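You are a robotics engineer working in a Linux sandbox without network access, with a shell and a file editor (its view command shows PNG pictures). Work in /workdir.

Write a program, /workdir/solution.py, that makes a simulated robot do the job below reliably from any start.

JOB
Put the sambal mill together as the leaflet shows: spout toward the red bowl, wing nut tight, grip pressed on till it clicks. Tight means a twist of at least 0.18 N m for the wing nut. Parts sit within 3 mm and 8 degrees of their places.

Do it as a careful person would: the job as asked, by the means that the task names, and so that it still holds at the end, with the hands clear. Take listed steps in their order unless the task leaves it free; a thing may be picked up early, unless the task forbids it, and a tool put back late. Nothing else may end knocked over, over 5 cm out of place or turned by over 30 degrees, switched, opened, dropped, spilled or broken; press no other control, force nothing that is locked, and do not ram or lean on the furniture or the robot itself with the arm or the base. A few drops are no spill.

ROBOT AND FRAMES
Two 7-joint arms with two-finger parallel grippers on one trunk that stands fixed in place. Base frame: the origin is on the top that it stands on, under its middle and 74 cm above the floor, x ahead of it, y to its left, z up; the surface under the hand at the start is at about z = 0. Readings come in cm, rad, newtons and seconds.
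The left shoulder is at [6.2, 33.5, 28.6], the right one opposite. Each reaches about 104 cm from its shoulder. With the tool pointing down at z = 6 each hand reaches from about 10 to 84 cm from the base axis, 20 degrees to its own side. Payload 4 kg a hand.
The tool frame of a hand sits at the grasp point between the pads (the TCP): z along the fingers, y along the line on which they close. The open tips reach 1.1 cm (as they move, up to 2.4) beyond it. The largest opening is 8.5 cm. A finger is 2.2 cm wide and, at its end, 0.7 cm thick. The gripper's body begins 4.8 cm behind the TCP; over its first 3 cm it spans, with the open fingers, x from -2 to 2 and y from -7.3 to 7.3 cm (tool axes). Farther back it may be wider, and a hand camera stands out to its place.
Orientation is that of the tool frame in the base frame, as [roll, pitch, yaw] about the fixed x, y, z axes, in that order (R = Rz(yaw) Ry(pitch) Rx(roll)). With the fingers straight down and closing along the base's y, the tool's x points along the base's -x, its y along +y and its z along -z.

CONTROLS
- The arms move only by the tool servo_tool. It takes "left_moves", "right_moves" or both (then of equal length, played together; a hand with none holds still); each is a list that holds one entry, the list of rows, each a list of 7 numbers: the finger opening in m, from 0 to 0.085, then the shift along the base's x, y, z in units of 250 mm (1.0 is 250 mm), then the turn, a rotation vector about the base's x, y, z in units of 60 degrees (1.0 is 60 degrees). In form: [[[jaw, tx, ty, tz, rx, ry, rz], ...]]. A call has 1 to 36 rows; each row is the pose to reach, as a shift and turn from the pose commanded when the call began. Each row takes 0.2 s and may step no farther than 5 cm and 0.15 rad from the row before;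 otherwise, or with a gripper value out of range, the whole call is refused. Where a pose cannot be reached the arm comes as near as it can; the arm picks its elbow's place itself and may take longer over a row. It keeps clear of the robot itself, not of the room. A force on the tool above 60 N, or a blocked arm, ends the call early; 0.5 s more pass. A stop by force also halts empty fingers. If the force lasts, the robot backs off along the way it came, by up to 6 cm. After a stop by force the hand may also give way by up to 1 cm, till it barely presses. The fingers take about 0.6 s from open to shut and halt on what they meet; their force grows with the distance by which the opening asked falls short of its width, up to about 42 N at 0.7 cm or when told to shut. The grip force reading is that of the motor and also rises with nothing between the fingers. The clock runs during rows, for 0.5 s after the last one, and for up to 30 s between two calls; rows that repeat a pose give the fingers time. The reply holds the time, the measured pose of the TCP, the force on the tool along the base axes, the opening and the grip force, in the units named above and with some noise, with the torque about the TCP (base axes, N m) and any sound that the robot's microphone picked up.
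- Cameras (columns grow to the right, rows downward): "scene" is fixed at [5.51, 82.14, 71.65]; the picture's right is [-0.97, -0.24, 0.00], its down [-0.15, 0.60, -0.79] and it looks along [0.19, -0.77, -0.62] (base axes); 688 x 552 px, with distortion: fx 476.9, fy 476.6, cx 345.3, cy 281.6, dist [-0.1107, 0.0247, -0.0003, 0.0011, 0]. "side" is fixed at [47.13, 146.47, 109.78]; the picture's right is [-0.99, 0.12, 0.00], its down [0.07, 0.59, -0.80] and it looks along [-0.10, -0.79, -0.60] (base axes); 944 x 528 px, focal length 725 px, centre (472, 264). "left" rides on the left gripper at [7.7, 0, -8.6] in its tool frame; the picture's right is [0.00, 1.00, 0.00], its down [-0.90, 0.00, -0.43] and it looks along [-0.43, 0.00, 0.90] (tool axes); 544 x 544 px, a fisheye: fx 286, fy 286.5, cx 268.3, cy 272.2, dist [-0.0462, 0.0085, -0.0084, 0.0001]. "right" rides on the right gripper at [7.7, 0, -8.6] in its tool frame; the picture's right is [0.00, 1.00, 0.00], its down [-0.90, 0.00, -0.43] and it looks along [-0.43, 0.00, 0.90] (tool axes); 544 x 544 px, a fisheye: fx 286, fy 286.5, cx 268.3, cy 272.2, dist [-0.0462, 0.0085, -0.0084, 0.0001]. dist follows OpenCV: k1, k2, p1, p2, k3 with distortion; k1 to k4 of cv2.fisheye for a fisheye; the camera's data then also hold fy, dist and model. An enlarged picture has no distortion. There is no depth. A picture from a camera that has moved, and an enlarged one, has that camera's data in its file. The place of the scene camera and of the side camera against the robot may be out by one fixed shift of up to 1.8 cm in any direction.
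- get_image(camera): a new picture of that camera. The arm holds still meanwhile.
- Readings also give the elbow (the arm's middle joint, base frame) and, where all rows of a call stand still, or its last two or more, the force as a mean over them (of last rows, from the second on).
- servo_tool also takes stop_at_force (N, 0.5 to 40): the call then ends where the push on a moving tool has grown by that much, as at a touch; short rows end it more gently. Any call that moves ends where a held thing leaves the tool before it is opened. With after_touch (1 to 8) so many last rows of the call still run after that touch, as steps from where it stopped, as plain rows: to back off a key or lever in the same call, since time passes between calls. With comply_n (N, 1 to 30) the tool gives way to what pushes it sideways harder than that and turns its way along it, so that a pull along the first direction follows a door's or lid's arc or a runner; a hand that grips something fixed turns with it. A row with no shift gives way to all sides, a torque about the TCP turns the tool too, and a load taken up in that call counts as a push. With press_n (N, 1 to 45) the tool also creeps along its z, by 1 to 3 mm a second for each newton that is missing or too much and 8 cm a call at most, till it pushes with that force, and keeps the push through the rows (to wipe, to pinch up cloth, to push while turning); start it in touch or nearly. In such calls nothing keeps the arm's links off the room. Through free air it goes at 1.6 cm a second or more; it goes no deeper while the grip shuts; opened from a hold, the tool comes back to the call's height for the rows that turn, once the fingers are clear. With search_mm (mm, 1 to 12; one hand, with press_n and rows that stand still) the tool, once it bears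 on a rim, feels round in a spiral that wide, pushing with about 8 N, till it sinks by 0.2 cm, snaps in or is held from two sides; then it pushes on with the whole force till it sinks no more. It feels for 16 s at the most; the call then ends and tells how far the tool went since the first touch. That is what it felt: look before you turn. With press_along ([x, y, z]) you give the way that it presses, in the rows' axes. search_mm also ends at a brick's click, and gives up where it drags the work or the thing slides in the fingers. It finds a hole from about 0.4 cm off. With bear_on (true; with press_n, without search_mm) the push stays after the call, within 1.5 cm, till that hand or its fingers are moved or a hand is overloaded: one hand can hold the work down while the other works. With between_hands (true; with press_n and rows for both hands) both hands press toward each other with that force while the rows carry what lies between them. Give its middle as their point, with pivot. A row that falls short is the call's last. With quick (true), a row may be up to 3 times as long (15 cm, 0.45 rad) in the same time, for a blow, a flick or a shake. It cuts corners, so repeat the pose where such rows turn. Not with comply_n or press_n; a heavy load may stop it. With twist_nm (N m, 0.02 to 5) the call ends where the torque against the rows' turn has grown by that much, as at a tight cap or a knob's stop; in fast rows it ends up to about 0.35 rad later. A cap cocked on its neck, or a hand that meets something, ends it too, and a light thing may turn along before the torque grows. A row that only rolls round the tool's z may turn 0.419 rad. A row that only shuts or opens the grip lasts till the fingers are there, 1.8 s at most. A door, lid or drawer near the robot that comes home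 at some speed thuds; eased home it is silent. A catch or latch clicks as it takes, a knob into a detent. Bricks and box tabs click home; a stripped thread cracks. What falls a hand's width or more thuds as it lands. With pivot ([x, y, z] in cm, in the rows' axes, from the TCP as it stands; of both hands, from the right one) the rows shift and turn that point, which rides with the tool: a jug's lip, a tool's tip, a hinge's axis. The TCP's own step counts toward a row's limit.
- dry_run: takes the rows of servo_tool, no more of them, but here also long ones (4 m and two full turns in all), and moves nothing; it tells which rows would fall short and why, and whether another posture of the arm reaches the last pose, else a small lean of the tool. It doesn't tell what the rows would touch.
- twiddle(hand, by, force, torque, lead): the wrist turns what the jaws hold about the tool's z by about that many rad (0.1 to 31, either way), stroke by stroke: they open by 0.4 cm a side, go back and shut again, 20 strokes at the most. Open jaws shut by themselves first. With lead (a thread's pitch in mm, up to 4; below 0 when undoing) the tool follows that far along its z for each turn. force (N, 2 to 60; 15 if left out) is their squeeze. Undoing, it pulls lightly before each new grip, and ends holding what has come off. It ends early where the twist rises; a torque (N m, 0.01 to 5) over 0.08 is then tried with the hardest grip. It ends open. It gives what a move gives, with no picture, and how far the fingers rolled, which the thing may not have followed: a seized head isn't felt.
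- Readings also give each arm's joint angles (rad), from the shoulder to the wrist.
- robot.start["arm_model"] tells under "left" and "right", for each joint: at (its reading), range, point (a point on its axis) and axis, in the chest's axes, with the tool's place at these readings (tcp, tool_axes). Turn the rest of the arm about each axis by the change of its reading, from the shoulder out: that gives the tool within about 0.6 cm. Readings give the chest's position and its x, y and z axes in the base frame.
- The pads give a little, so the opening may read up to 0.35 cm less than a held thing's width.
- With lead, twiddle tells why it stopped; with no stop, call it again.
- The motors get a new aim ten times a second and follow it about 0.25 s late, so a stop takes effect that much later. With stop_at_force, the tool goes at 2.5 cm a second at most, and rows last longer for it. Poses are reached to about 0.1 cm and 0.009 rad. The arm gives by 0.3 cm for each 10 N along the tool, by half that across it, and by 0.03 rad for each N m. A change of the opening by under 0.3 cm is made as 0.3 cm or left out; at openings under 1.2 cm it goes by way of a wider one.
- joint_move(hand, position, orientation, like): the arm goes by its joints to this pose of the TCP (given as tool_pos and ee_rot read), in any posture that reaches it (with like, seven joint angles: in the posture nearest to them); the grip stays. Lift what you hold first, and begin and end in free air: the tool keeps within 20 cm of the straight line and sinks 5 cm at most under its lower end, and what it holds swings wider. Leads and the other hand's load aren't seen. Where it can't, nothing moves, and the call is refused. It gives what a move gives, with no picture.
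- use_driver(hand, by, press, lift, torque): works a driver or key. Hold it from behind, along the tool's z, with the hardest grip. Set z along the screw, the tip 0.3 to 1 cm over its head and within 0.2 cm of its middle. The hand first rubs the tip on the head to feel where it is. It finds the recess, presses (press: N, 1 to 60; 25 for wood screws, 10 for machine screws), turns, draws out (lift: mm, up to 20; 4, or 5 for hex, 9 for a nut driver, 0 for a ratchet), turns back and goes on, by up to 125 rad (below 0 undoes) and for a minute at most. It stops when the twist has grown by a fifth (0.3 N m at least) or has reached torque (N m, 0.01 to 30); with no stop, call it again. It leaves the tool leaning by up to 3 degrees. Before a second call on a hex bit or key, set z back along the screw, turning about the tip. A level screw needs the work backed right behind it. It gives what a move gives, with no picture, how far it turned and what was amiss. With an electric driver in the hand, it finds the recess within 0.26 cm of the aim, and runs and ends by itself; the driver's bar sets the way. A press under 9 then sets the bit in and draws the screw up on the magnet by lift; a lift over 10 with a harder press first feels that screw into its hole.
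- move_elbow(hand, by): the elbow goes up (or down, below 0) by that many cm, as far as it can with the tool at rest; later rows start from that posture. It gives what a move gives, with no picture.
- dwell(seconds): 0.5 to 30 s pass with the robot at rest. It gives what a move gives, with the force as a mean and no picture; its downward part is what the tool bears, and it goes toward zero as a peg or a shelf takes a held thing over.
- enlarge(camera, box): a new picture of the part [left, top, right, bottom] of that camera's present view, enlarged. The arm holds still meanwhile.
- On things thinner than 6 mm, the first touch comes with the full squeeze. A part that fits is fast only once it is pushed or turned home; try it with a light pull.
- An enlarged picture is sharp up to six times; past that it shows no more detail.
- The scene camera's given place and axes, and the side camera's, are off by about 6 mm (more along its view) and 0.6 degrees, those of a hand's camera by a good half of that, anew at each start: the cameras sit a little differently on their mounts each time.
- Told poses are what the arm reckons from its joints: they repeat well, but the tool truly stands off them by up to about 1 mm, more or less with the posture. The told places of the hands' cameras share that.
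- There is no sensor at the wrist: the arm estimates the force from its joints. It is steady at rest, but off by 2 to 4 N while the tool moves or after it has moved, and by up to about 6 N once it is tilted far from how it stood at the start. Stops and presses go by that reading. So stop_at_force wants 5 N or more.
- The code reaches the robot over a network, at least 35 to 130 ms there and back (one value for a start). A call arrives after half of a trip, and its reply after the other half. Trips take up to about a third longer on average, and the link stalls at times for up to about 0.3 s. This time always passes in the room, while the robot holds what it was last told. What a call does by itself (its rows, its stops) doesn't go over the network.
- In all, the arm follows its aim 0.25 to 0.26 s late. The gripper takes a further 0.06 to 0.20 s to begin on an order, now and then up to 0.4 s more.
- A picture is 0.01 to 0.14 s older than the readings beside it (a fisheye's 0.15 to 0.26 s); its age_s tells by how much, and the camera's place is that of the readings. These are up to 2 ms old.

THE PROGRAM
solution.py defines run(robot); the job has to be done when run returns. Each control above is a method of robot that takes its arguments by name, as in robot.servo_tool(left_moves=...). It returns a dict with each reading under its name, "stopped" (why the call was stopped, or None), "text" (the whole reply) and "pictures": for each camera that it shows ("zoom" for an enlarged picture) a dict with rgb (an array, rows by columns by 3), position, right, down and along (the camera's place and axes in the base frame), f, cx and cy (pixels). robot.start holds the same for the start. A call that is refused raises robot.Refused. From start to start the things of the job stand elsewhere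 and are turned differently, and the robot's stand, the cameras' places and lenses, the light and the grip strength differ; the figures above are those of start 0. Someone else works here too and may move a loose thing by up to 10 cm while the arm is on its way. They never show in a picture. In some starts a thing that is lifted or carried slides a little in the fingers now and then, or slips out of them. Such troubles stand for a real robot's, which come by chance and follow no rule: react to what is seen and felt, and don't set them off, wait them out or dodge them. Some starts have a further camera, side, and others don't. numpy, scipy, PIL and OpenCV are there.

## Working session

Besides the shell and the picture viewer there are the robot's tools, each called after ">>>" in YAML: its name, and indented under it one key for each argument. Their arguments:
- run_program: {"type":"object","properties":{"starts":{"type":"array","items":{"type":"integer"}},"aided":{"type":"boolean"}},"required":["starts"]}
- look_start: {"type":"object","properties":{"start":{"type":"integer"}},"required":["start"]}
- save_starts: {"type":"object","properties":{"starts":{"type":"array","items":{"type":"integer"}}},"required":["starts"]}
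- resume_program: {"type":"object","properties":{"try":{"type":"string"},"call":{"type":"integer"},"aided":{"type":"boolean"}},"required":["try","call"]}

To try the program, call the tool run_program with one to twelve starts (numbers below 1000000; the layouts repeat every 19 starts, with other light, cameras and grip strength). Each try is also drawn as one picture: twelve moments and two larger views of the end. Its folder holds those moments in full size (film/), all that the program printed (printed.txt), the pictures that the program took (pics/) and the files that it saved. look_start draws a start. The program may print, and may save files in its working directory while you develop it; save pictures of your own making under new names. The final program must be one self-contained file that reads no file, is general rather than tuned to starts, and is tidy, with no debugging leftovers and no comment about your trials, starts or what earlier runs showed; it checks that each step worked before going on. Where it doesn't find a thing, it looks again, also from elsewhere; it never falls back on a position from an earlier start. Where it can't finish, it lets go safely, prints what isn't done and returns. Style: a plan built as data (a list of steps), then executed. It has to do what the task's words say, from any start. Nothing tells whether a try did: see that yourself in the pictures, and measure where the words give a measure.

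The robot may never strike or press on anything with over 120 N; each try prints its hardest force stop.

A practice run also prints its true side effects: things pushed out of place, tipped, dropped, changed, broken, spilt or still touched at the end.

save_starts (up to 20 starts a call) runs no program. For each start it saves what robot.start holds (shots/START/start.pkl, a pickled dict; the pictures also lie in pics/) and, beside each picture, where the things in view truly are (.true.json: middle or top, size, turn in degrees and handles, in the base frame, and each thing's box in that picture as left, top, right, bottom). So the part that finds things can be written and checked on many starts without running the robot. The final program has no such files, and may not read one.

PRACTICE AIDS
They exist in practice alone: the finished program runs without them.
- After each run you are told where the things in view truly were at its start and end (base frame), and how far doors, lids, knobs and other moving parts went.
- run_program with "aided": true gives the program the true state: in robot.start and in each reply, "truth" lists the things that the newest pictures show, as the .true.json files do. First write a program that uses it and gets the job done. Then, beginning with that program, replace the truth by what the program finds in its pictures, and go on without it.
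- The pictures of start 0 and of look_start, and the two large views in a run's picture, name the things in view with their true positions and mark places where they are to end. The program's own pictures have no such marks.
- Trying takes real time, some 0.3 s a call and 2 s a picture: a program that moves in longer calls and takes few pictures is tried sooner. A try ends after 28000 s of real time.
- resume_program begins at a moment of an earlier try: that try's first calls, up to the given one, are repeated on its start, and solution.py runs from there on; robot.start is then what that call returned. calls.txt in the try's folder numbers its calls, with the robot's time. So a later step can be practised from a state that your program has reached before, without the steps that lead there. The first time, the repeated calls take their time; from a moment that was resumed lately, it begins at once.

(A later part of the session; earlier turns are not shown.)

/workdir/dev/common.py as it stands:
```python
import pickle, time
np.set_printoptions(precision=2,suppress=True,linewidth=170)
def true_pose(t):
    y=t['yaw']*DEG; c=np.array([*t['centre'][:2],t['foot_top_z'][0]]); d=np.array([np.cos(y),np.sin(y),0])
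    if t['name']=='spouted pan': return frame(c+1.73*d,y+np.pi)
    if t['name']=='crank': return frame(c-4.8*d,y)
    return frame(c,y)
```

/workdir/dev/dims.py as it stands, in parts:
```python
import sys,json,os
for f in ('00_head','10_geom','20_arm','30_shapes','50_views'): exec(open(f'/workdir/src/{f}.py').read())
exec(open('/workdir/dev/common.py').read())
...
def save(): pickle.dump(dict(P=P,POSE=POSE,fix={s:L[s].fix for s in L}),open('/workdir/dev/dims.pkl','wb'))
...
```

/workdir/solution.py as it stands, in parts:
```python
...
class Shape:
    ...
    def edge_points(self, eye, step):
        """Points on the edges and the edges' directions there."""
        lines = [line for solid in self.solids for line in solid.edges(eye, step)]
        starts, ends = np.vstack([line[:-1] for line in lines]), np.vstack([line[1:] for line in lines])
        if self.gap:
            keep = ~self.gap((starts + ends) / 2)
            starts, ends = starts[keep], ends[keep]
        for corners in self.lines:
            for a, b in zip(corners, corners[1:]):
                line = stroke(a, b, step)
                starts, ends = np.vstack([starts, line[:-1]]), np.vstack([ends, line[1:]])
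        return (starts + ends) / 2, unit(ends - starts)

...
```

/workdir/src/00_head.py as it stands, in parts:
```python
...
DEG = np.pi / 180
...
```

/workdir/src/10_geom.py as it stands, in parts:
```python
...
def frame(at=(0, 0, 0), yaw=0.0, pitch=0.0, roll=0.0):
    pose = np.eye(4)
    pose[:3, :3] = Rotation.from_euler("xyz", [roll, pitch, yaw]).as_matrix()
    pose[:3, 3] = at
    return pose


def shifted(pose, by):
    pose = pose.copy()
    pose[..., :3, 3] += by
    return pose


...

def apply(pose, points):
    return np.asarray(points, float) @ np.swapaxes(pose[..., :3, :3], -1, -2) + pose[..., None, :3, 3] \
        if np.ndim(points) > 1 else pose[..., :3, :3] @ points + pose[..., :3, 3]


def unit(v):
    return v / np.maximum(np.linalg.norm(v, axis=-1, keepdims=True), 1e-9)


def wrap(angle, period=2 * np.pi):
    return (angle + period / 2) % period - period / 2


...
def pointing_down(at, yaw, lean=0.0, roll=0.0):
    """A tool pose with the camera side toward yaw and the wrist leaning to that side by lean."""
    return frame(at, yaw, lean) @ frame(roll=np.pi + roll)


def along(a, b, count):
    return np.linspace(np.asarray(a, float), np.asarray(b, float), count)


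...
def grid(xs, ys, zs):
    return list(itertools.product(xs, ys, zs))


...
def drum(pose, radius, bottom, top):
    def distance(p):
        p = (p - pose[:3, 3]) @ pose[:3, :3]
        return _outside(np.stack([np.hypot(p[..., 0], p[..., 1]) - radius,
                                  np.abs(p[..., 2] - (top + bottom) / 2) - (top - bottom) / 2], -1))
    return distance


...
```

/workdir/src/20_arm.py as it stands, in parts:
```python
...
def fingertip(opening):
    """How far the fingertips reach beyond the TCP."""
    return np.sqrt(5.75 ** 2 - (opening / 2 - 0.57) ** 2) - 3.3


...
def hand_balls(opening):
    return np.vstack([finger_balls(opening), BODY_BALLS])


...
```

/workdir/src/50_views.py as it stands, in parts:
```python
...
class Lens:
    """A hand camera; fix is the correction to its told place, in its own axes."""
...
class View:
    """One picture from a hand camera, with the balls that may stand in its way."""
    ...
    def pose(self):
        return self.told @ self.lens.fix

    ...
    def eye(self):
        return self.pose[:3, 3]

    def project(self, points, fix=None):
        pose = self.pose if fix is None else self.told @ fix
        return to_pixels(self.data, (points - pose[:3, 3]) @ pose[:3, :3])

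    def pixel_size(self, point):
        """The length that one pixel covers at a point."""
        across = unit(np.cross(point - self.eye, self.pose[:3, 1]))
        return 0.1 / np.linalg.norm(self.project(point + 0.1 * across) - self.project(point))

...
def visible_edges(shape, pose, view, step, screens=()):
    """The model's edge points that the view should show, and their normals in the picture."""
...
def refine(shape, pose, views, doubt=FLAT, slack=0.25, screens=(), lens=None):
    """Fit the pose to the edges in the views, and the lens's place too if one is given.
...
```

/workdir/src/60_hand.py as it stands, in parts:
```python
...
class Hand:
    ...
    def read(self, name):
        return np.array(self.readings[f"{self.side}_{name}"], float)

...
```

View /workdir/pics/s.png

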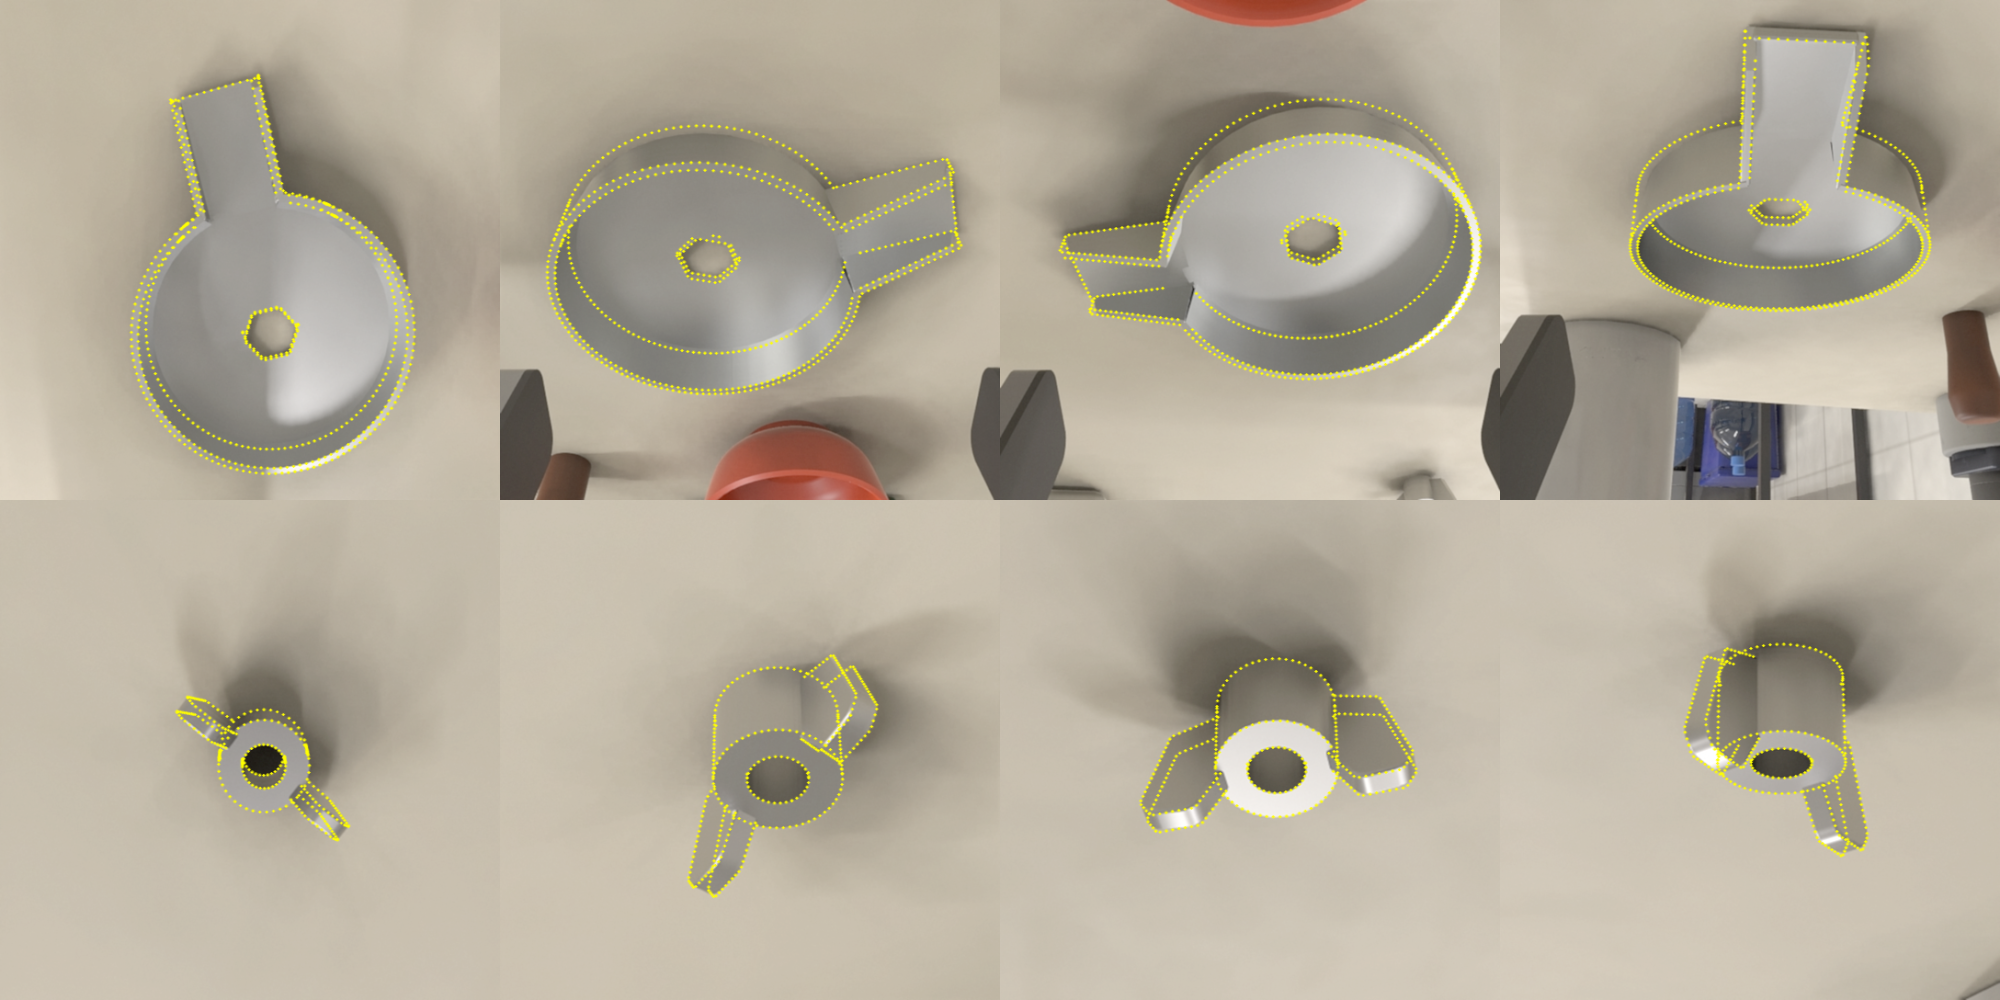

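```bash
cd /workdir; cp src/30_shapes.py dev/old_shapes.py; cp src/50_views.py dev/old_views.py; sed -i "s#for f in ('00_head','10_geom','20_arm','30_shapes','50_views'): exec(open(f'/workdir/src/{f}.py').read())#for f in ('src/00_head','src/10_geom','src/20_arm','dev/old_shapes','dev/old_views'): exec(open(f'/workdir/{f}.py').read())#" dev/dims.py
cat > src/30_shapes.py <<'E'
# ---------------------------------------------------------------- edge models
# Edges are arrays of short segments, each a pair of points.

def strokes(corners, step):
    points = [along(a, b, 2 + int(np.linalg.norm(b - a) / step)) for a, b in zip(corners, corners[1:])]
    return np.vstack([np.stack([line[:-1], line[1:]], 1) for line in points])


def ring(radius, z, sides, step):
    count = sides or max(32, int(2 * np.pi * radius / step))
    angles = (np.arange(count + 1) + 0.5) * 2 * np.pi / count
    radius = radius / np.cos(np.pi / count)
    corners = np.c_[radius * np.cos(angles), radius * np.sin(angles), np.full(count + 1, z)]
    return strokes(corners, step) if sides else np.stack([corners[:-1], corners[1:]], 1)


class Solid:
    """A body made from a closed flat outline."""
    CELL = 0.02

    def __init__(self, outline, at=None):
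        self.outline = np.array(outline, float)
        self.place = frame() if at is None else at
        self.home = np.linalg.inv(self.place)
        self.corner = self.outline.min(axis=0) - 3 * self.CELL
        cells = np.round((self.outline - self.corner) / self.CELL).astype(np.int32)
        cells[self.outline[:, 0] == 0, 0] = 0
        filled = cv2.fillPoly(np.zeros(cells.max(axis=0)[::-1] + 4, np.uint8), [cells], 1)
        self.filled = cv2.erode(filled, np.ones((5, 5), np.uint8)).astype(bool)

    def covers(self, across, up):
        column, row = (np.clip((value - low) / self.CELL + 0.5, 0, size - 1).astype(int)
                       for value, low, size in zip((across, up), self.corner, self.filled.shape[::-1]))
        return self.filled[row, column]


class Turned(Solid):
    """A (radius, height) outline swept round z: smoothly, or as a polygon with a flat toward x.

    The corners listed in soft are rounded, and notch is half the width of an opening toward x.
    """

    def __init__(self, outline, sides=0, at=None, soft=(), notch=0.0):
        super().__init__(outline, at)
        self.sides, self.soft, self.notch = sides, soft, notch

    def in_notch(self, p):
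        return (p[..., 0] > 0) & (np.abs(p[..., 1]) < self.notch)

    def holds(self, points):
        p = apply(self.home, points)
        radius = np.hypot(p[..., 0], p[..., 1])
        if self.sides:
            radius = radius * np.cos(wrap(np.arctan2(p[..., 1], p[..., 0]), 2 * np.pi / self.sides))
        return self.covers(radius, p[..., 2]) & ~self.in_notch(p)

    def edges(self, eye, step):
        """The creases, and the outline as seen from the eye."""
        x, y, z = apply(self.home, eye)
        found = []
        for k, (r0, z0) in enumerate(self.outline):
            (r_, z_), (r1, z1) = self.outline[k - 1], self.outline[(k + 1) % len(self.outline)]
            if r0 > 0:
                line = ring(r0, z0, self.sides, step)
                out = line.mean(axis=1)[:, :2] @ (x, y) / r0 - r0
                facing = ((z0 - z_) * out - (r0 - r_) * (z - z0)) * ((z1 - z0) * out - (r1 - r0) * (z - z0))
                found.append(line[facing < 0] if k in self.soft else line)
            if min(r0, r1) <= 0 or z0 == z1:
                continue
            if self.sides:
                angles = (np.arange(self.sides) + 0.5) * 2 * np.pi / self.sides
                r0, r1 = np.array([r0, r1]) / np.cos(np.pi / self.sides)
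            else:
                lean = (r0 + (r1 - r0) / (z1 - z0) * (z - z0)) / max(np.hypot(x, y), 1e-6)
                angles = np.arctan2(y, x) + np.arccos(lean) * np.array([-1, 1]) if abs(lean) < 1 else ()
            found += [strokes(np.array([(r0 * np.cos(a), r0 * np.sin(a), z0),
                                        (r1 * np.cos(a), r1 * np.sin(a), z1)]), step) for a in angles]
        found = np.vstack(found)
        return apply(self.place, found[~self.in_notch(found.mean(axis=1))])


class Slab(Solid):
    """An (x, z) outline that reaches from y = near to y = far."""

    def __init__(self, outline, near, far, at=None):
        super().__init__(outline, at)
        self.near, self.far = near, far

    def holds(self, points):
        p = apply(self.home, points)
        return self.covers(p[..., 0], p[..., 2]) & (np.abs(2 * p[..., 1] - self.near - self.far)
                                                    < abs(self.far - self.near) - 4 * self.CELL)

    def edges(self, eye, step):
        faces = np.array([np.insert(self.outline, 1, y, axis=1) for y in (self.near, self.far)])
        lines = [np.vstack([face, face[:1]]) for face in faces] + list(faces.swapaxes(0, 1))
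        return apply(self.place, np.vstack([strokes(line, step) for line in lines]))


def tube(inner, outer, bottom, top, **options):
    return Turned([(inner, bottom), (outer, bottom), (outer, top), (inner, top)], **options)


def block(low, high):
    (x0, y0, z0), (x1, y1, z1) = low, high
    return Slab([(x0, z0), (x1, z0), (x1, z1), (x0, z1)], y0, y1)


@dataclass
class Shape:
    solids: list
    holes: list = field(default_factory=list)     # solids cut out of the others
    plain: list = field(default_factory=list)     # solids that hide edges but show none

    def edge_points(self, eye, step):
        """Points on the edges and the edges' directions there."""
        found = np.vstack([solid.edges(eye, step) for solid in self.solids + self.holes])
        return found.mean(axis=1), unit(found[:, 1] - found[:, 0])

    def hides(self, points, eye):
        steps = np.r_[np.arange(0.04, 0.6, 0.06), np.arange(0.6, 6, 0.13), np.arange(6, 22, 0.3)]
        path = points[:, None] + unit(eye - points)[:, None] * steps[:, None]
        inside = np.any([solid.holds(path) for solid in self.solids + self.plain], axis=0)
        for hole in self.holes:
            inside &= ~hole.holds(path)
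        return inside.any(axis=1)


E
python - <<'E'
s=open('/workdir/src/10_geom.py').read()
s=s.replace('''def apply(pose, points):
    return np.asarray(points, float) @ np.swapaxes(pose[..., :3, :3], -1, -2) + pose[..., None, :3, 3] \\
        if np.ndim(points) > 1 else pose[..., :3, :3] @ points + pose[..., :3, 3]
''','''def apply(pose, points):
    if np.ndim(points) == 1:
        return pose[..., :3, :3] @ points + pose[..., :3, 3]
    return np.asarray(points, float) @ np.swapaxes(pose[..., :3, :3], -1, -2) + pose[..., None, :3, 3]
''')
open('/workdir/src/10_geom.py','w').write(s)
E
python - <<'E'
import pickle,numpy as np
exec(open('/workdir/dev/lib0.py').read()) if False else None
import json
for s in (0,1,5,14):
    T=json.load(open(f'/workdir/shots/{s}/pics/000_scene.true.json'))['things']
    print(s,[(t['name'],t['centre'],t['yaw']) for t in T if t['name'] in('leaflet','sambal bowl')])
E
ls runs/006_start0 runs/003_start1 runs/003_start1/pics | head -60
```

```text
0 [('sambal bowl', [29.0, 14.5, 2.1], 180.0), ('leaflet', [59.7, 3.7, 13.3], -97.0)]
1 [('leaflet', [61.6, 15.1, 13.3], -87.0)]
5 [('sambal bowl', [24.0, 9.5, 2.1], 180.0), ('leaflet', [55.1, -14.0, 13.3], -94.0)]
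14 [('leaflet', [44.5, -13.1, 13.3], -138.0), ('sambal bowl', [23.7, 11.0, 2.1], 135.0)]
runs/003_start1:
calls.txt
film
film.png
pics
printed.txt
solution.py

runs/003_start1/pics:
000_left.json
000_left.png
000_right.json
000_right.png
000_scene.json
000_scene.png
000_side.json
000_side.png
004_left.json
004_left.png
005_zoom.json
005_zoom.png
006_zoom.json
006_zoom.png
007_zoom.json
007_zoom.png
008_zoom.json
008_zoom.png
009_zoom.json
009_zoom.png
010_zoom.json
010_zoom.png
011_zoom.json
011_zoom.png
012_zoom.json
012_zoom.png
013_zoom.json
013_zoom.png
014_zoom.json
014_zoom.png
015_zoom.json
015_zoom.png
016_zoom.json
016_zoom.png

runs/006_start0:
calls.txt
film
film.png
pics
printed.txt
set.pkl
solution.py
```

```bash
cd /workdir; python - <<'E'
s=open('/workdir/src/30_shapes.py').read()
s=s.replace('''    """A body made from a closed flat outline."""
    CELL = 0.02
''','''    """A body made from a closed flat outline; a hole counts as a little wider, a body as narrower."""
    CELL = 0.02
''')
s=s.replace('''        self.corner = self.outline.min(axis=0) - 3 * self.CELL
        cells = np.round((self.outline - self.corner) / self.CELL).astype(np.int32)
        cells[self.outline[:, 0] == 0, 0] = 0
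        filled = cv2.fillPoly(np.zeros(cells.max(axis=0)[::-1] + 4, np.uint8), [cells], 1)
        self.filled = cv2.erode(filled, np.ones((5, 5), np.uint8)).astype(bool)

    def covers(self, across, up):
        column, row = (np.clip((value - low) / self.CELL + 0.5, 0, size - 1).astype(int)
                       for value, low, size in zip((across, up), self.corner, self.filled.shape[::-1]))
        return self.filled[row, column]
''','''        self.corner = self.outline.min(axis=0) - 4 * self.CELL
        cells = np.round((self.outline - self.corner) / self.CELL).astype(np.int32)
        filled = cv2.fillPoly(np.zeros(cells.max(axis=0)[::-1] + 5, np.uint8), [cells], 1)
        self.filled = np.array([change(filled, np.ones((5, 5), np.uint8)) for change in (cv2.erode, cv2.dilate)], bool)

    def covers(self, across, up, hole):
        column, row = (np.clip((value - low) / self.CELL + 0.5, 0, size - 1).astype(int)
                       for value, low, size in zip((across, up), self.corner, self.filled.shape[::-1]))
        return self.filled[int(hole), row, column]
''')
s=s.replace('''        super().__init__(outline, at)
        self.sides,''','''        super().__init__([(radius or -0.1, z) for radius, z in outline], at)
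        self.sides,''')
s=s.replace("def holds(self, points):","def holds(self, points, hole=False):")
s=s.replace("self.covers(radius, p[..., 2])","self.covers(radius, p[..., 2], hole)")
s=s.replace('''        return self.covers(p[..., 0], p[..., 2]) & (np.abs(2 * p[..., 1] - self.near - self.far)
                                                    < abs(self.far - self.near) - 4 * self.CELL)''','''        between = np.abs(2 * p[..., 1] - self.near - self.far) < abs(self.far - self.near) - 4 * self.CELL
        return between & self.covers(p[..., 0], p[..., 2], hole)''')
s=s.replace("hole.holds(path)","hole.holds(path, True)")
open('/workdir/src/30_shapes.py','w').write(s)
E
cat > src/40_parts.py <<'E'
# ---------------------------------------------------------------- the mill and its parts
# Each thing's frame lies on its axis, at its underside. The mill's y points at the bowl.

@dataclass(eq=False)
class Thing:
    name: str
    shape: Shape
    bulk: list               # drums (x, radius, bottom, top) that enclose it
    period: float = 0.0      # the turn about z after which it is the same; 0 if it is round

    def obstacles(self, pose):
        return [drum(pose @ frame((x, 0, 0)), *size) for x, *size in self.bulk]

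    def balls(self):
        return np.array([(x, 0, (bottom + top) / 2, np.hypot(radius, (top - bottom) / 2))
                         for x, radius, bottom, top in self.bulk])

    def outline(self):
        """Points round the thing."""
        return np.array([(x + radius * np.cos(a), radius * np.sin(a), z) for x, radius, *levels in self.bulk
                         for z in levels for a in np.arange(8) * np.pi / 4])

    def turns(self, step=15 * DEG):
        """The turns about z that leave it as it is."""
        return np.arange(0, 2 * np.pi - 1e-6, self.period or step)


@dataclass(eq=False)
class Part(Thing):
    width: float = 0.0       # across where the fingers hold it
    holds: list = None       # (cost, tool pose in the part's frame)


def hold(at, width, yaws, lean=0, roll=0, back=0.0, aside=0.0, cost=0.0):
    """Holds that touch the point at with the pads' point back from the tips and aside from the middle."""
    tool = pointing_down(at, 0, lean * DEG, roll * DEG) @ frame((-aside, 0, back - fingertip(width)))
    return [(cost, frame(yaw=yaw * DEG) @ tool) for yaw in yaws]


def reversed_holds(holds):
    return [(cost, tool @ frame(yaw=np.pi)) for cost, tool in holds]


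ALL_ROUND = range(0, 360, 15)
SIXTH = 60 * DEG
SPINDLE_TOP = 20.85
CRANK_PIN = np.array([10.0, 0, 0])
HEX_TURN = frame(yaw=np.pi / 2)

MILL = Thing(
    "mill base",
    Shape([block((-5.9, -6.37, 0), (5.9, 6.37, 0.9)), tube(0, 3.4, 4.9, 5.5),
           Turned([(0, 5.5), (0.955, 5.5), (0.955, 7.9), (0.83, 8.1), (0, 8.1)], 6, HEX_TURN),
           Turned([(0, 8.1), (0.4, 8.1), (0.4, 20.62), (0.24, SPINDLE_TOP), (0, SPINDLE_TOP)], soft=(2,))]
          + [tube(0, 0.48, 0.9, 1.36, sides=6, at=frame(at, np.pi / 2)) for at in grid((-4.7, 4.7), (-5.32, 5.32), [0])],
          plain=[Turned([(0, 0.9), (3.3, 0.9), (1.9, 2.2), (1.9, 4.9), (0, 4.9)])]),
    [(0, 8.7, 0, 1.4), (0, 3.4, 0, 5.5), (0, 1.1, 0, 8.1), (0, 0.4, 0, SPINDLE_TOP)], np.pi)

BOWL = Thing(
    "red bowl", Shape([Turned([(0, 0), (2.6, 0), (4.0, 1.8), (4.55, 4.1), (4.2, 4.1), (3.7, 1.9), (2.4, 0.4), (0, 0.4)],
                              soft=(2, 5, 6))]),
    [(0, 4.6, 0, 4.1)])

PAN = Part(
    "spouted pan",
    Shape([Turned([(0, 0), (5.26, 0), (5.51, 2.38), (5.26, 2.38), (5.0, 0.36), (0, 0.36)], notch=1.5),
           block((5.0, -1.33, 0), (9.2, 1.33, 0.34))]
          + [Slab([(5.2, 0), (9.2, 0), (9.2, 1.0), (5.2, 2.3)], 1.33 * y, 1.6 * y) for y in (-1, 1)],
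          holes=[tube(0, 1.0, 0, 0.36, sides=6)], plain=[block((-1.5, -1.5, 0), (5.1, 1.5, 0.36))]),
    [(0, 5.5, 0, 2.4), (7.6, 2.3, 0, 2.0)], 2 * np.pi, 3.2,
    hold((7.2, 0, 0.3), 3.2, [0], 10, aside=0.9) + hold((7.3, 0, 0.3), 3.2, [0], 25, aside=1.1, cost=0.2))
E
cat > /tmp/t.py <<'E'
for f in ('00_head','10_geom','20_arm','30_shapes'): exec(open(f'/workdir/src/{f}.py').read())
np.set_printoptions(precision=2,suppress=True)
print(pointing_down((0,0,0),0,0.3)[:3,:3], pointing_down((0,0,0),0,0,0.3)[:3,:3])
B=hand_balls(5.6)
for lean in (30,35,39,45,50):
  for back in (0.8,1.0,1.4):
    t=pointing_down((0,0,2.0),0,lean*DEG)@frame((0,0,back-fingertip(5.6)))
    p=apply(t,B[:,:3]); g=np.hypot(p[:,0],p[:,1])-0.4-B[:,3]
    print('lb',lean,back,g.min().round(2),B[g.argmin()],(p[:,2]-B[:,3]).min().round(2))
B=hand_balls(2.2)
for lean in (30,35,39,45,50):
  for back,aside in ((0.6,0.4),(0.45,0.0),(0.4,0.6)):
    t=pointing_down((0,0,.3),0,lean*DEG)@frame((-aside,0,back-fingertip(2.2)))
    p=apply(t,B[:,:3]); g=np.hypot(p[:,0],p[:,1])-0.4-B[:,3]
    print('sp',lean,back,aside,g.min().round(2),B[g.argmin()],(p[:,2]-B[:,3]).min().round(2))
E
python /tmp/t.py
```

```text
[[ 0.96  0.   -0.3 ]
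 [ 0.   -1.   -0.  ]
 [-0.3   0.   -0.96]] [[ 1.    0.    0.  ]
 [ 0.   -0.96  0.3 ]
 [ 0.   -0.3  -0.96]]
lb 30 0.8 -0.5 [-4.85  0.   -8.4   0.7 ] 0.87
lb 30 1.0 -0.6 [-4.85  0.   -8.4   0.7 ] 0.69
lb 30 1.4 -0.8 [-4.85  0.   -8.4   0.7 ] 0.35
lb 35 0.8 0.43 [-4.85  0.   -8.4   0.7 ] 0.83
lb 35 1.0 0.32 [-4.85  0.   -8.4   0.7 ] 0.67
lb 35 1.4 0.09 [-4.85  0.   -8.4   0.7 ] 0.34
lb 39 0.8 1.17 [-4.85  0.   -8.4   0.7 ] 0.81
lb 39 1.0 1.05 [-4.85  0.   -8.4   0.7 ] 0.65
lb 39 1.4 0.79 [-4.85  0.   -8.4   0.7 ] 0.34
lb 45 0.8 2.26 [-4.85  0.   -8.4   0.7 ] 0.78
lb 45 1.0 2.12 [-4.85  0.   -8.4   0.7 ] 0.64
lb 45 1.4 1.83 [-4.85  0.   -8.4   0.7 ] 0.36
lb 50 0.8 2.38 [-0.75  3.15  0.43  0.37] 0.56
lb 50 1.0 2.38 [0.75 3.15 1.65 0.37] 0.43
lb 50 1.4 2.38 [-0.75  3.15 -0.18  0.37] 0.18
sp 30 0.6 0.4 -0.53 [-4.85  0.   -8.4   0.7 ] -0.46
sp 30 0.45 0.0 -0.11 [-4.85  0.   -8.4   0.7 ] -0.53
sp 30 0.4 0.6 -0.61 [-4.85  0.   -8.4   0.7 ] -0.19
sp 35 0.6 0.4 0.46 [-4.85  0.   -8.4   0.7 ] -0.48
sp 35 0.45 0.0 0.68 [-0.75  1.45  0.86  0.37] -0.58
sp 35 0.4 0.6 0.42 [-4.85  0.   -8.4   0.7 ] -0.2
sp 39 0.6 0.4 0.68 [0.   1.45 1.47 0.37] -0.48
sp 39 0.45 0.0 0.68 [0.   1.45 2.08 0.37] -0.62
sp 39 0.4 0.6 0.68 [-0.75  1.45  0.25  0.37] -0.2
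sp 45 0.6 0.4 0.68 [0.   1.45 1.47 0.37] -0.49
sp 45 0.45 0.0 0.68 [0.   1.45 2.08 0.37] -0.67
sp 45 0.4 0.6 0.68 [0.   1.45 1.47 0.37] -0.21
sp 50 0.6 0.4 0.68 [-0.75  1.45  0.86  0.37] -0.5
sp 50 0.45 0.0 0.68 [0.   1.45 2.08 0.37] -0.71
sp 50 0.4 0.6 0.68 [-0.75  1.45  0.86  0.37] -0.22
```

```bash
cd /workdir; python - <<'E'
s=open('/workdir/src/40_parts.py').read()
s=s[:s.index("    hold((7.2, 0, 0.3)")]
s+='''    hold((7.9, 0, 0.25), 3.2, [0], 10, aside=1.1) + hold((7.9, 0, 0.25), 3.2, [0], 25, aside=1.1, cost=0.2)
    + hold((5.9, 0, 0.25), 3.2, [180], -5, aside=-1.1 * -1, cost=0.8)
    + hold((7.9, 0, 0.25), 3.2, [180], -35, aside=-1.1, cost=0.8))
'''
s=s[:s.index("    + hold((5.9, 0, 0.25)")]
s+='''    + hold((7.9, 0, 0.25), 3.2, [180], -5, aside=-1.1, cost=0.8)
    + hold((7.9, 0, 0.25), 3.2, [180], -35, aside=-1.1, cost=0.8))

LOWER_BURR = Part(
    "lower burr", Shape([Turned([(0.45, 0), (2.8, 0), (2.8, 3.0), (1.18, 3.0), (1.18, 2.7), (0.45, 2.7)])]),
    [(0, 2.8, 0, 3.0)], 0.0, 5.6,
    hold((0, 0, 1.9), 5.6, ALL_ROUND, 39, back=1.0) + hold((0, 0, 0.6), 5.6, ALL_ROUND))

SPACER = Part(
    "brass spacer", Shape([tube(0.45, 1.1, 0, 0.6)]), [(0, 1.1, 0, 0.6)], 0.0, 2.2,
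    hold((0, 0, 0.3), 2.2, ALL_ROUND, 39, back=0.5, aside=0.5) + hold((0, 0, 0.12), 2.2, ALL_ROUND))

UPPER_BURR = Part(
    "upper burr",
    Shape([Turned([(0, 0), (2.8, 0), (2.8, 1.6), (2.255, 1.6), (2.255, 2.4), (1.25, 2.4), (1.25, 7.8), (0, 7.8)]),
           tube(0, 0.805, 7.8, 9.4, sides=6)], holes=[tube(0, 0.45, 0, 9.4)]),
    [(0, 2.8, 0, 2.4), (0, 1.25, 2.4, 6), (0, 1.25, 6, 9.4)], SIXTH, 2.5,
    hold((0, 0, 4.8), 2.5, ALL_ROUND))

HOPPER = Part(
    "hopper",
    Shape([Turned([(2.35, 0), (2.71, 0), (2.71, 2.0), (4.82, 5.3), (4.82, 5.8), (4.51, 5.8), (4.51, 5.3), (2.35, 2.1)])]),
    [(0, 2.8, 0, 2.0), (0, 3.9, 2.0, 3.8), (0, 4.82, 3.8, 5.8)], 0.0, 0.45,
    hold((0, -3.6, 3.8), 0.45, ALL_ROUND, roll=28) + reversed_holds(hold((0, -3.6, 3.8), 0.45, ALL_ROUND, roll=28)))

CRANK = Part(
    "crank",
    Shape([tube(0, 1.54, 0, 1.6), block((1.0, -0.7, 0), (9.5, 0.7, 1.0)), tube(0, 1.18, 0, 1.0, at=frame(CRANK_PIN)),
           Turned([(0, 1.0), (0.4, 1.0), (0.4, 2.82), (0.29, 3.0), (0, 3.0)], at=frame(CRANK_PIN), soft=(2,))],
          holes=[tube(0, 0.842, 0, 1.6, sides=6)]),
    [(0, 1.55, 0, 1.6), *[(x, 0.95, 0, 1.0) for x in np.arange(2, 9, 1.3)], (10, 1.2, 0, 1.0), (10, 0.4, 0, 3.0)],
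    2 * np.pi, 1.4,
    hold((3.2, 0, 0.2), 1.4, [180]) + hold((3.2, 0, 0.2), 1.4, [0], cost=0.8)
    + hold((6.0, 0, 0.2), 1.4, [180], cost=0.4) + hold((6.0, 0, 0.2), 1.4, [0], cost=1.0))

WASHER = Part(
    "nylon washer", Shape([tube(0.45, 1.46, 0, 0.9)]), [(0, 1.46, 0, 0.9)], 0.0, 2.9,
    hold((0, 0, 0.15), 2.9, ALL_ROUND))

WING = [(0.8, 0.17), (1.6, 0.4), (2.02, 1.77), (1.85, 2.08), (1.18, 2.08), (0.78, 1.4)]
NUT = Part(
    "wing nut", Shape([tube(0.43, 0.9, 0, 1.4)] + [Slab(WING, -0.17, 0.17, frame(yaw=yaw)) for yaw in (0, np.pi)]),
    [(0, 0.9, 0, 1.4), (-1.4, 0.65, 0, 2.1), (1.4, 0.65, 0, 2.1)], np.pi, 1.8,
    hold((0, 0, 0.2), 1.8, [0, 180]))

GRIP = Part(
    "crank grip",
    Shape([Turned([(0, 0), (1.18, 0), (1.19, 2.0), (1.5, 4.54), (1.26, 5.55), (1.0, 5.8), (0, 5.8)], soft=(2, 3, 4, 5))]),
    [(0, 1.2, 0, 2.8), (0, 1.5, 2.8, 5.8)], 0.0, 3.0,
    hold((0, 0, 2.9), 3.0, ALL_ROUND))

PARTS = [PAN, LOWER_BURR, SPACER, UPPER_BURR, HOPPER, CRANK, WASHER, NUT, GRIP]

PEG_BOARD = Thing(
    "peg board", Shape([block((-5.5, -2.5, 0), (5.5, 2.5, 0.7))]),
    [(-2.8, 3.7, 0, 0.7), (2.8, 3.7, 0, 0.7), (-2.8, 0.7, 0, 1.6), (2.8, 0.7, 0, 1.6)], np.pi)


'''
open('/workdir/src/40_parts.py','w').write(s)
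E
cat > /tmp/t.py <<'E'
for f in ('00_head','10_geom','20_arm','30_shapes','40_parts','50_views'): exec(open(f'/workdir/src/{f}.py').read())
exec(open('/workdir/dev/common.py').read())
import cv2
from PIL import Image
D=pickle.load(open('/workdir/runs/006_start0/set.pkl','rb')); S=pickle.load(open('/workdir/dev/dims.pkl','rb'))
L={s:Lens(p) for s,p in D['lens'].items()}
for s in L: L[s].fix=S['fix'][s]
V={}
for d in D['data']: V.setdefault(d['name'],[]).append(View(d['pic'],L[d['side']],d['width']))
ims=[]
def overlay(v,shape,pose,sz=480,gain=0.65):
    im=np.clip((v.rgb/255.)**gain*255,0,255).astype(np.uint8).copy()
    pts,_=visible_edges(shape,pose,v,max(0.05,7*v.pixel_size(pose[:3,3])))
    for u in v.project(apply(pose,pts)): cv2.circle(im,(int(u[0]*16),int(u[1]*16)),24,(255,255,0),-1,cv2.LINE_AA,4)
    return cv2.resize(im,(sz,sz),interpolation=cv2.INTER_AREA)
for P in [MILL]+PARTS:
    n='mill' if P is MILL else P.name
    t=time.time(); out=[]
    for k,v in enumerate(V[n][:4]):
        f=refine(P.shape,shifted(S['POSE'][n],(.12,-.1,0)),[v]); out.append(f'{f.pose[:2,3]} {f.support:.2f}')
        if k in(0,1): ims.append(overlay(v,P.shape,f.pose,380))
    print(n,round(time.time()-t,2),*out)
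Image.fromarray(np.vstack([np.hstack(ims[i:i+5]) for i in range(0,20,5)])).save('/workdir/pics/s.png')
print(HOPPER.holds[0][1],HOPPER.holds[24][1])
E
python /tmp/t.py
```

```text
mill 1.42 [28.92  2.93] 0.72 [28.91  2.85] 0.79 [28.96  2.92] 0.88 [28.93  2.88] 0.72
spouted pan 0.66 [26.13 27.9 ] 0.83 [26.11 27.91] 0.79 [26.12 27.85] 0.83 [26.14 27.92] 0.81
lower burr 0.22 [42.22 17.27] 0.90 [42.21 17.26] 0.88 [42.25 17.24] 0.94 [42.23 17.44] 0.80
brass spacer 0.13 [18.33 -2.91] 0.91 [18.33 -2.87] 0.88 [18.33 -2.91] 0.91 [18.36 -2.93] 0.99
upper burr 0.42 [ 34.18 -18.81] 0.82 [ 34.16 -18.77] 0.84 [ 34.15 -18.82] 0.86 [ 34.19 -18.84] 0.87
hopper 0.26 [ 20.95 -29.34] 0.83 [ 20.94 -29.36] 0.88 [ 20.93 -29.37] 0.84
crank 0.39 [ 41.63 -29.88] 0.82 [ 41.57 -29.87] 0.74 [ 41.63 -29.95] 0.80 [ 41.6 -29.9] 0.85
nylon washer 0.16 [21.37 -7.62] 0.94 [21.33 -7.54] 0.95 [21.36 -7.58] 0.95 [21.34 -7.61] 0.99
wing nut 0.24 [17.79 45.24] 0.77 [17.75 45.24] 0.83 [17.89 45.08] 0.77 [17.86 45.21] 0.73
crank grip 0.12 [16.84 13.71] 0.77 [16.86 13.76] 0.97 [16.85 13.64] 0.97 [16.97 13.79] 0.95
[[ 1.    0.    0.    0.  ]
 [ 0.   -0.88  0.47 -4.75]
 [ 0.   -0.47 -0.88  5.95]
 [ 0.    0.    0.    1.  ]] [[-1.   -0.    0.    0.  ]
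 [-0.    0.88  0.47 -4.75]
 [-0.    0.47 -0.88  5.95]
 [ 0.    0.    0.    1.  ]]
```

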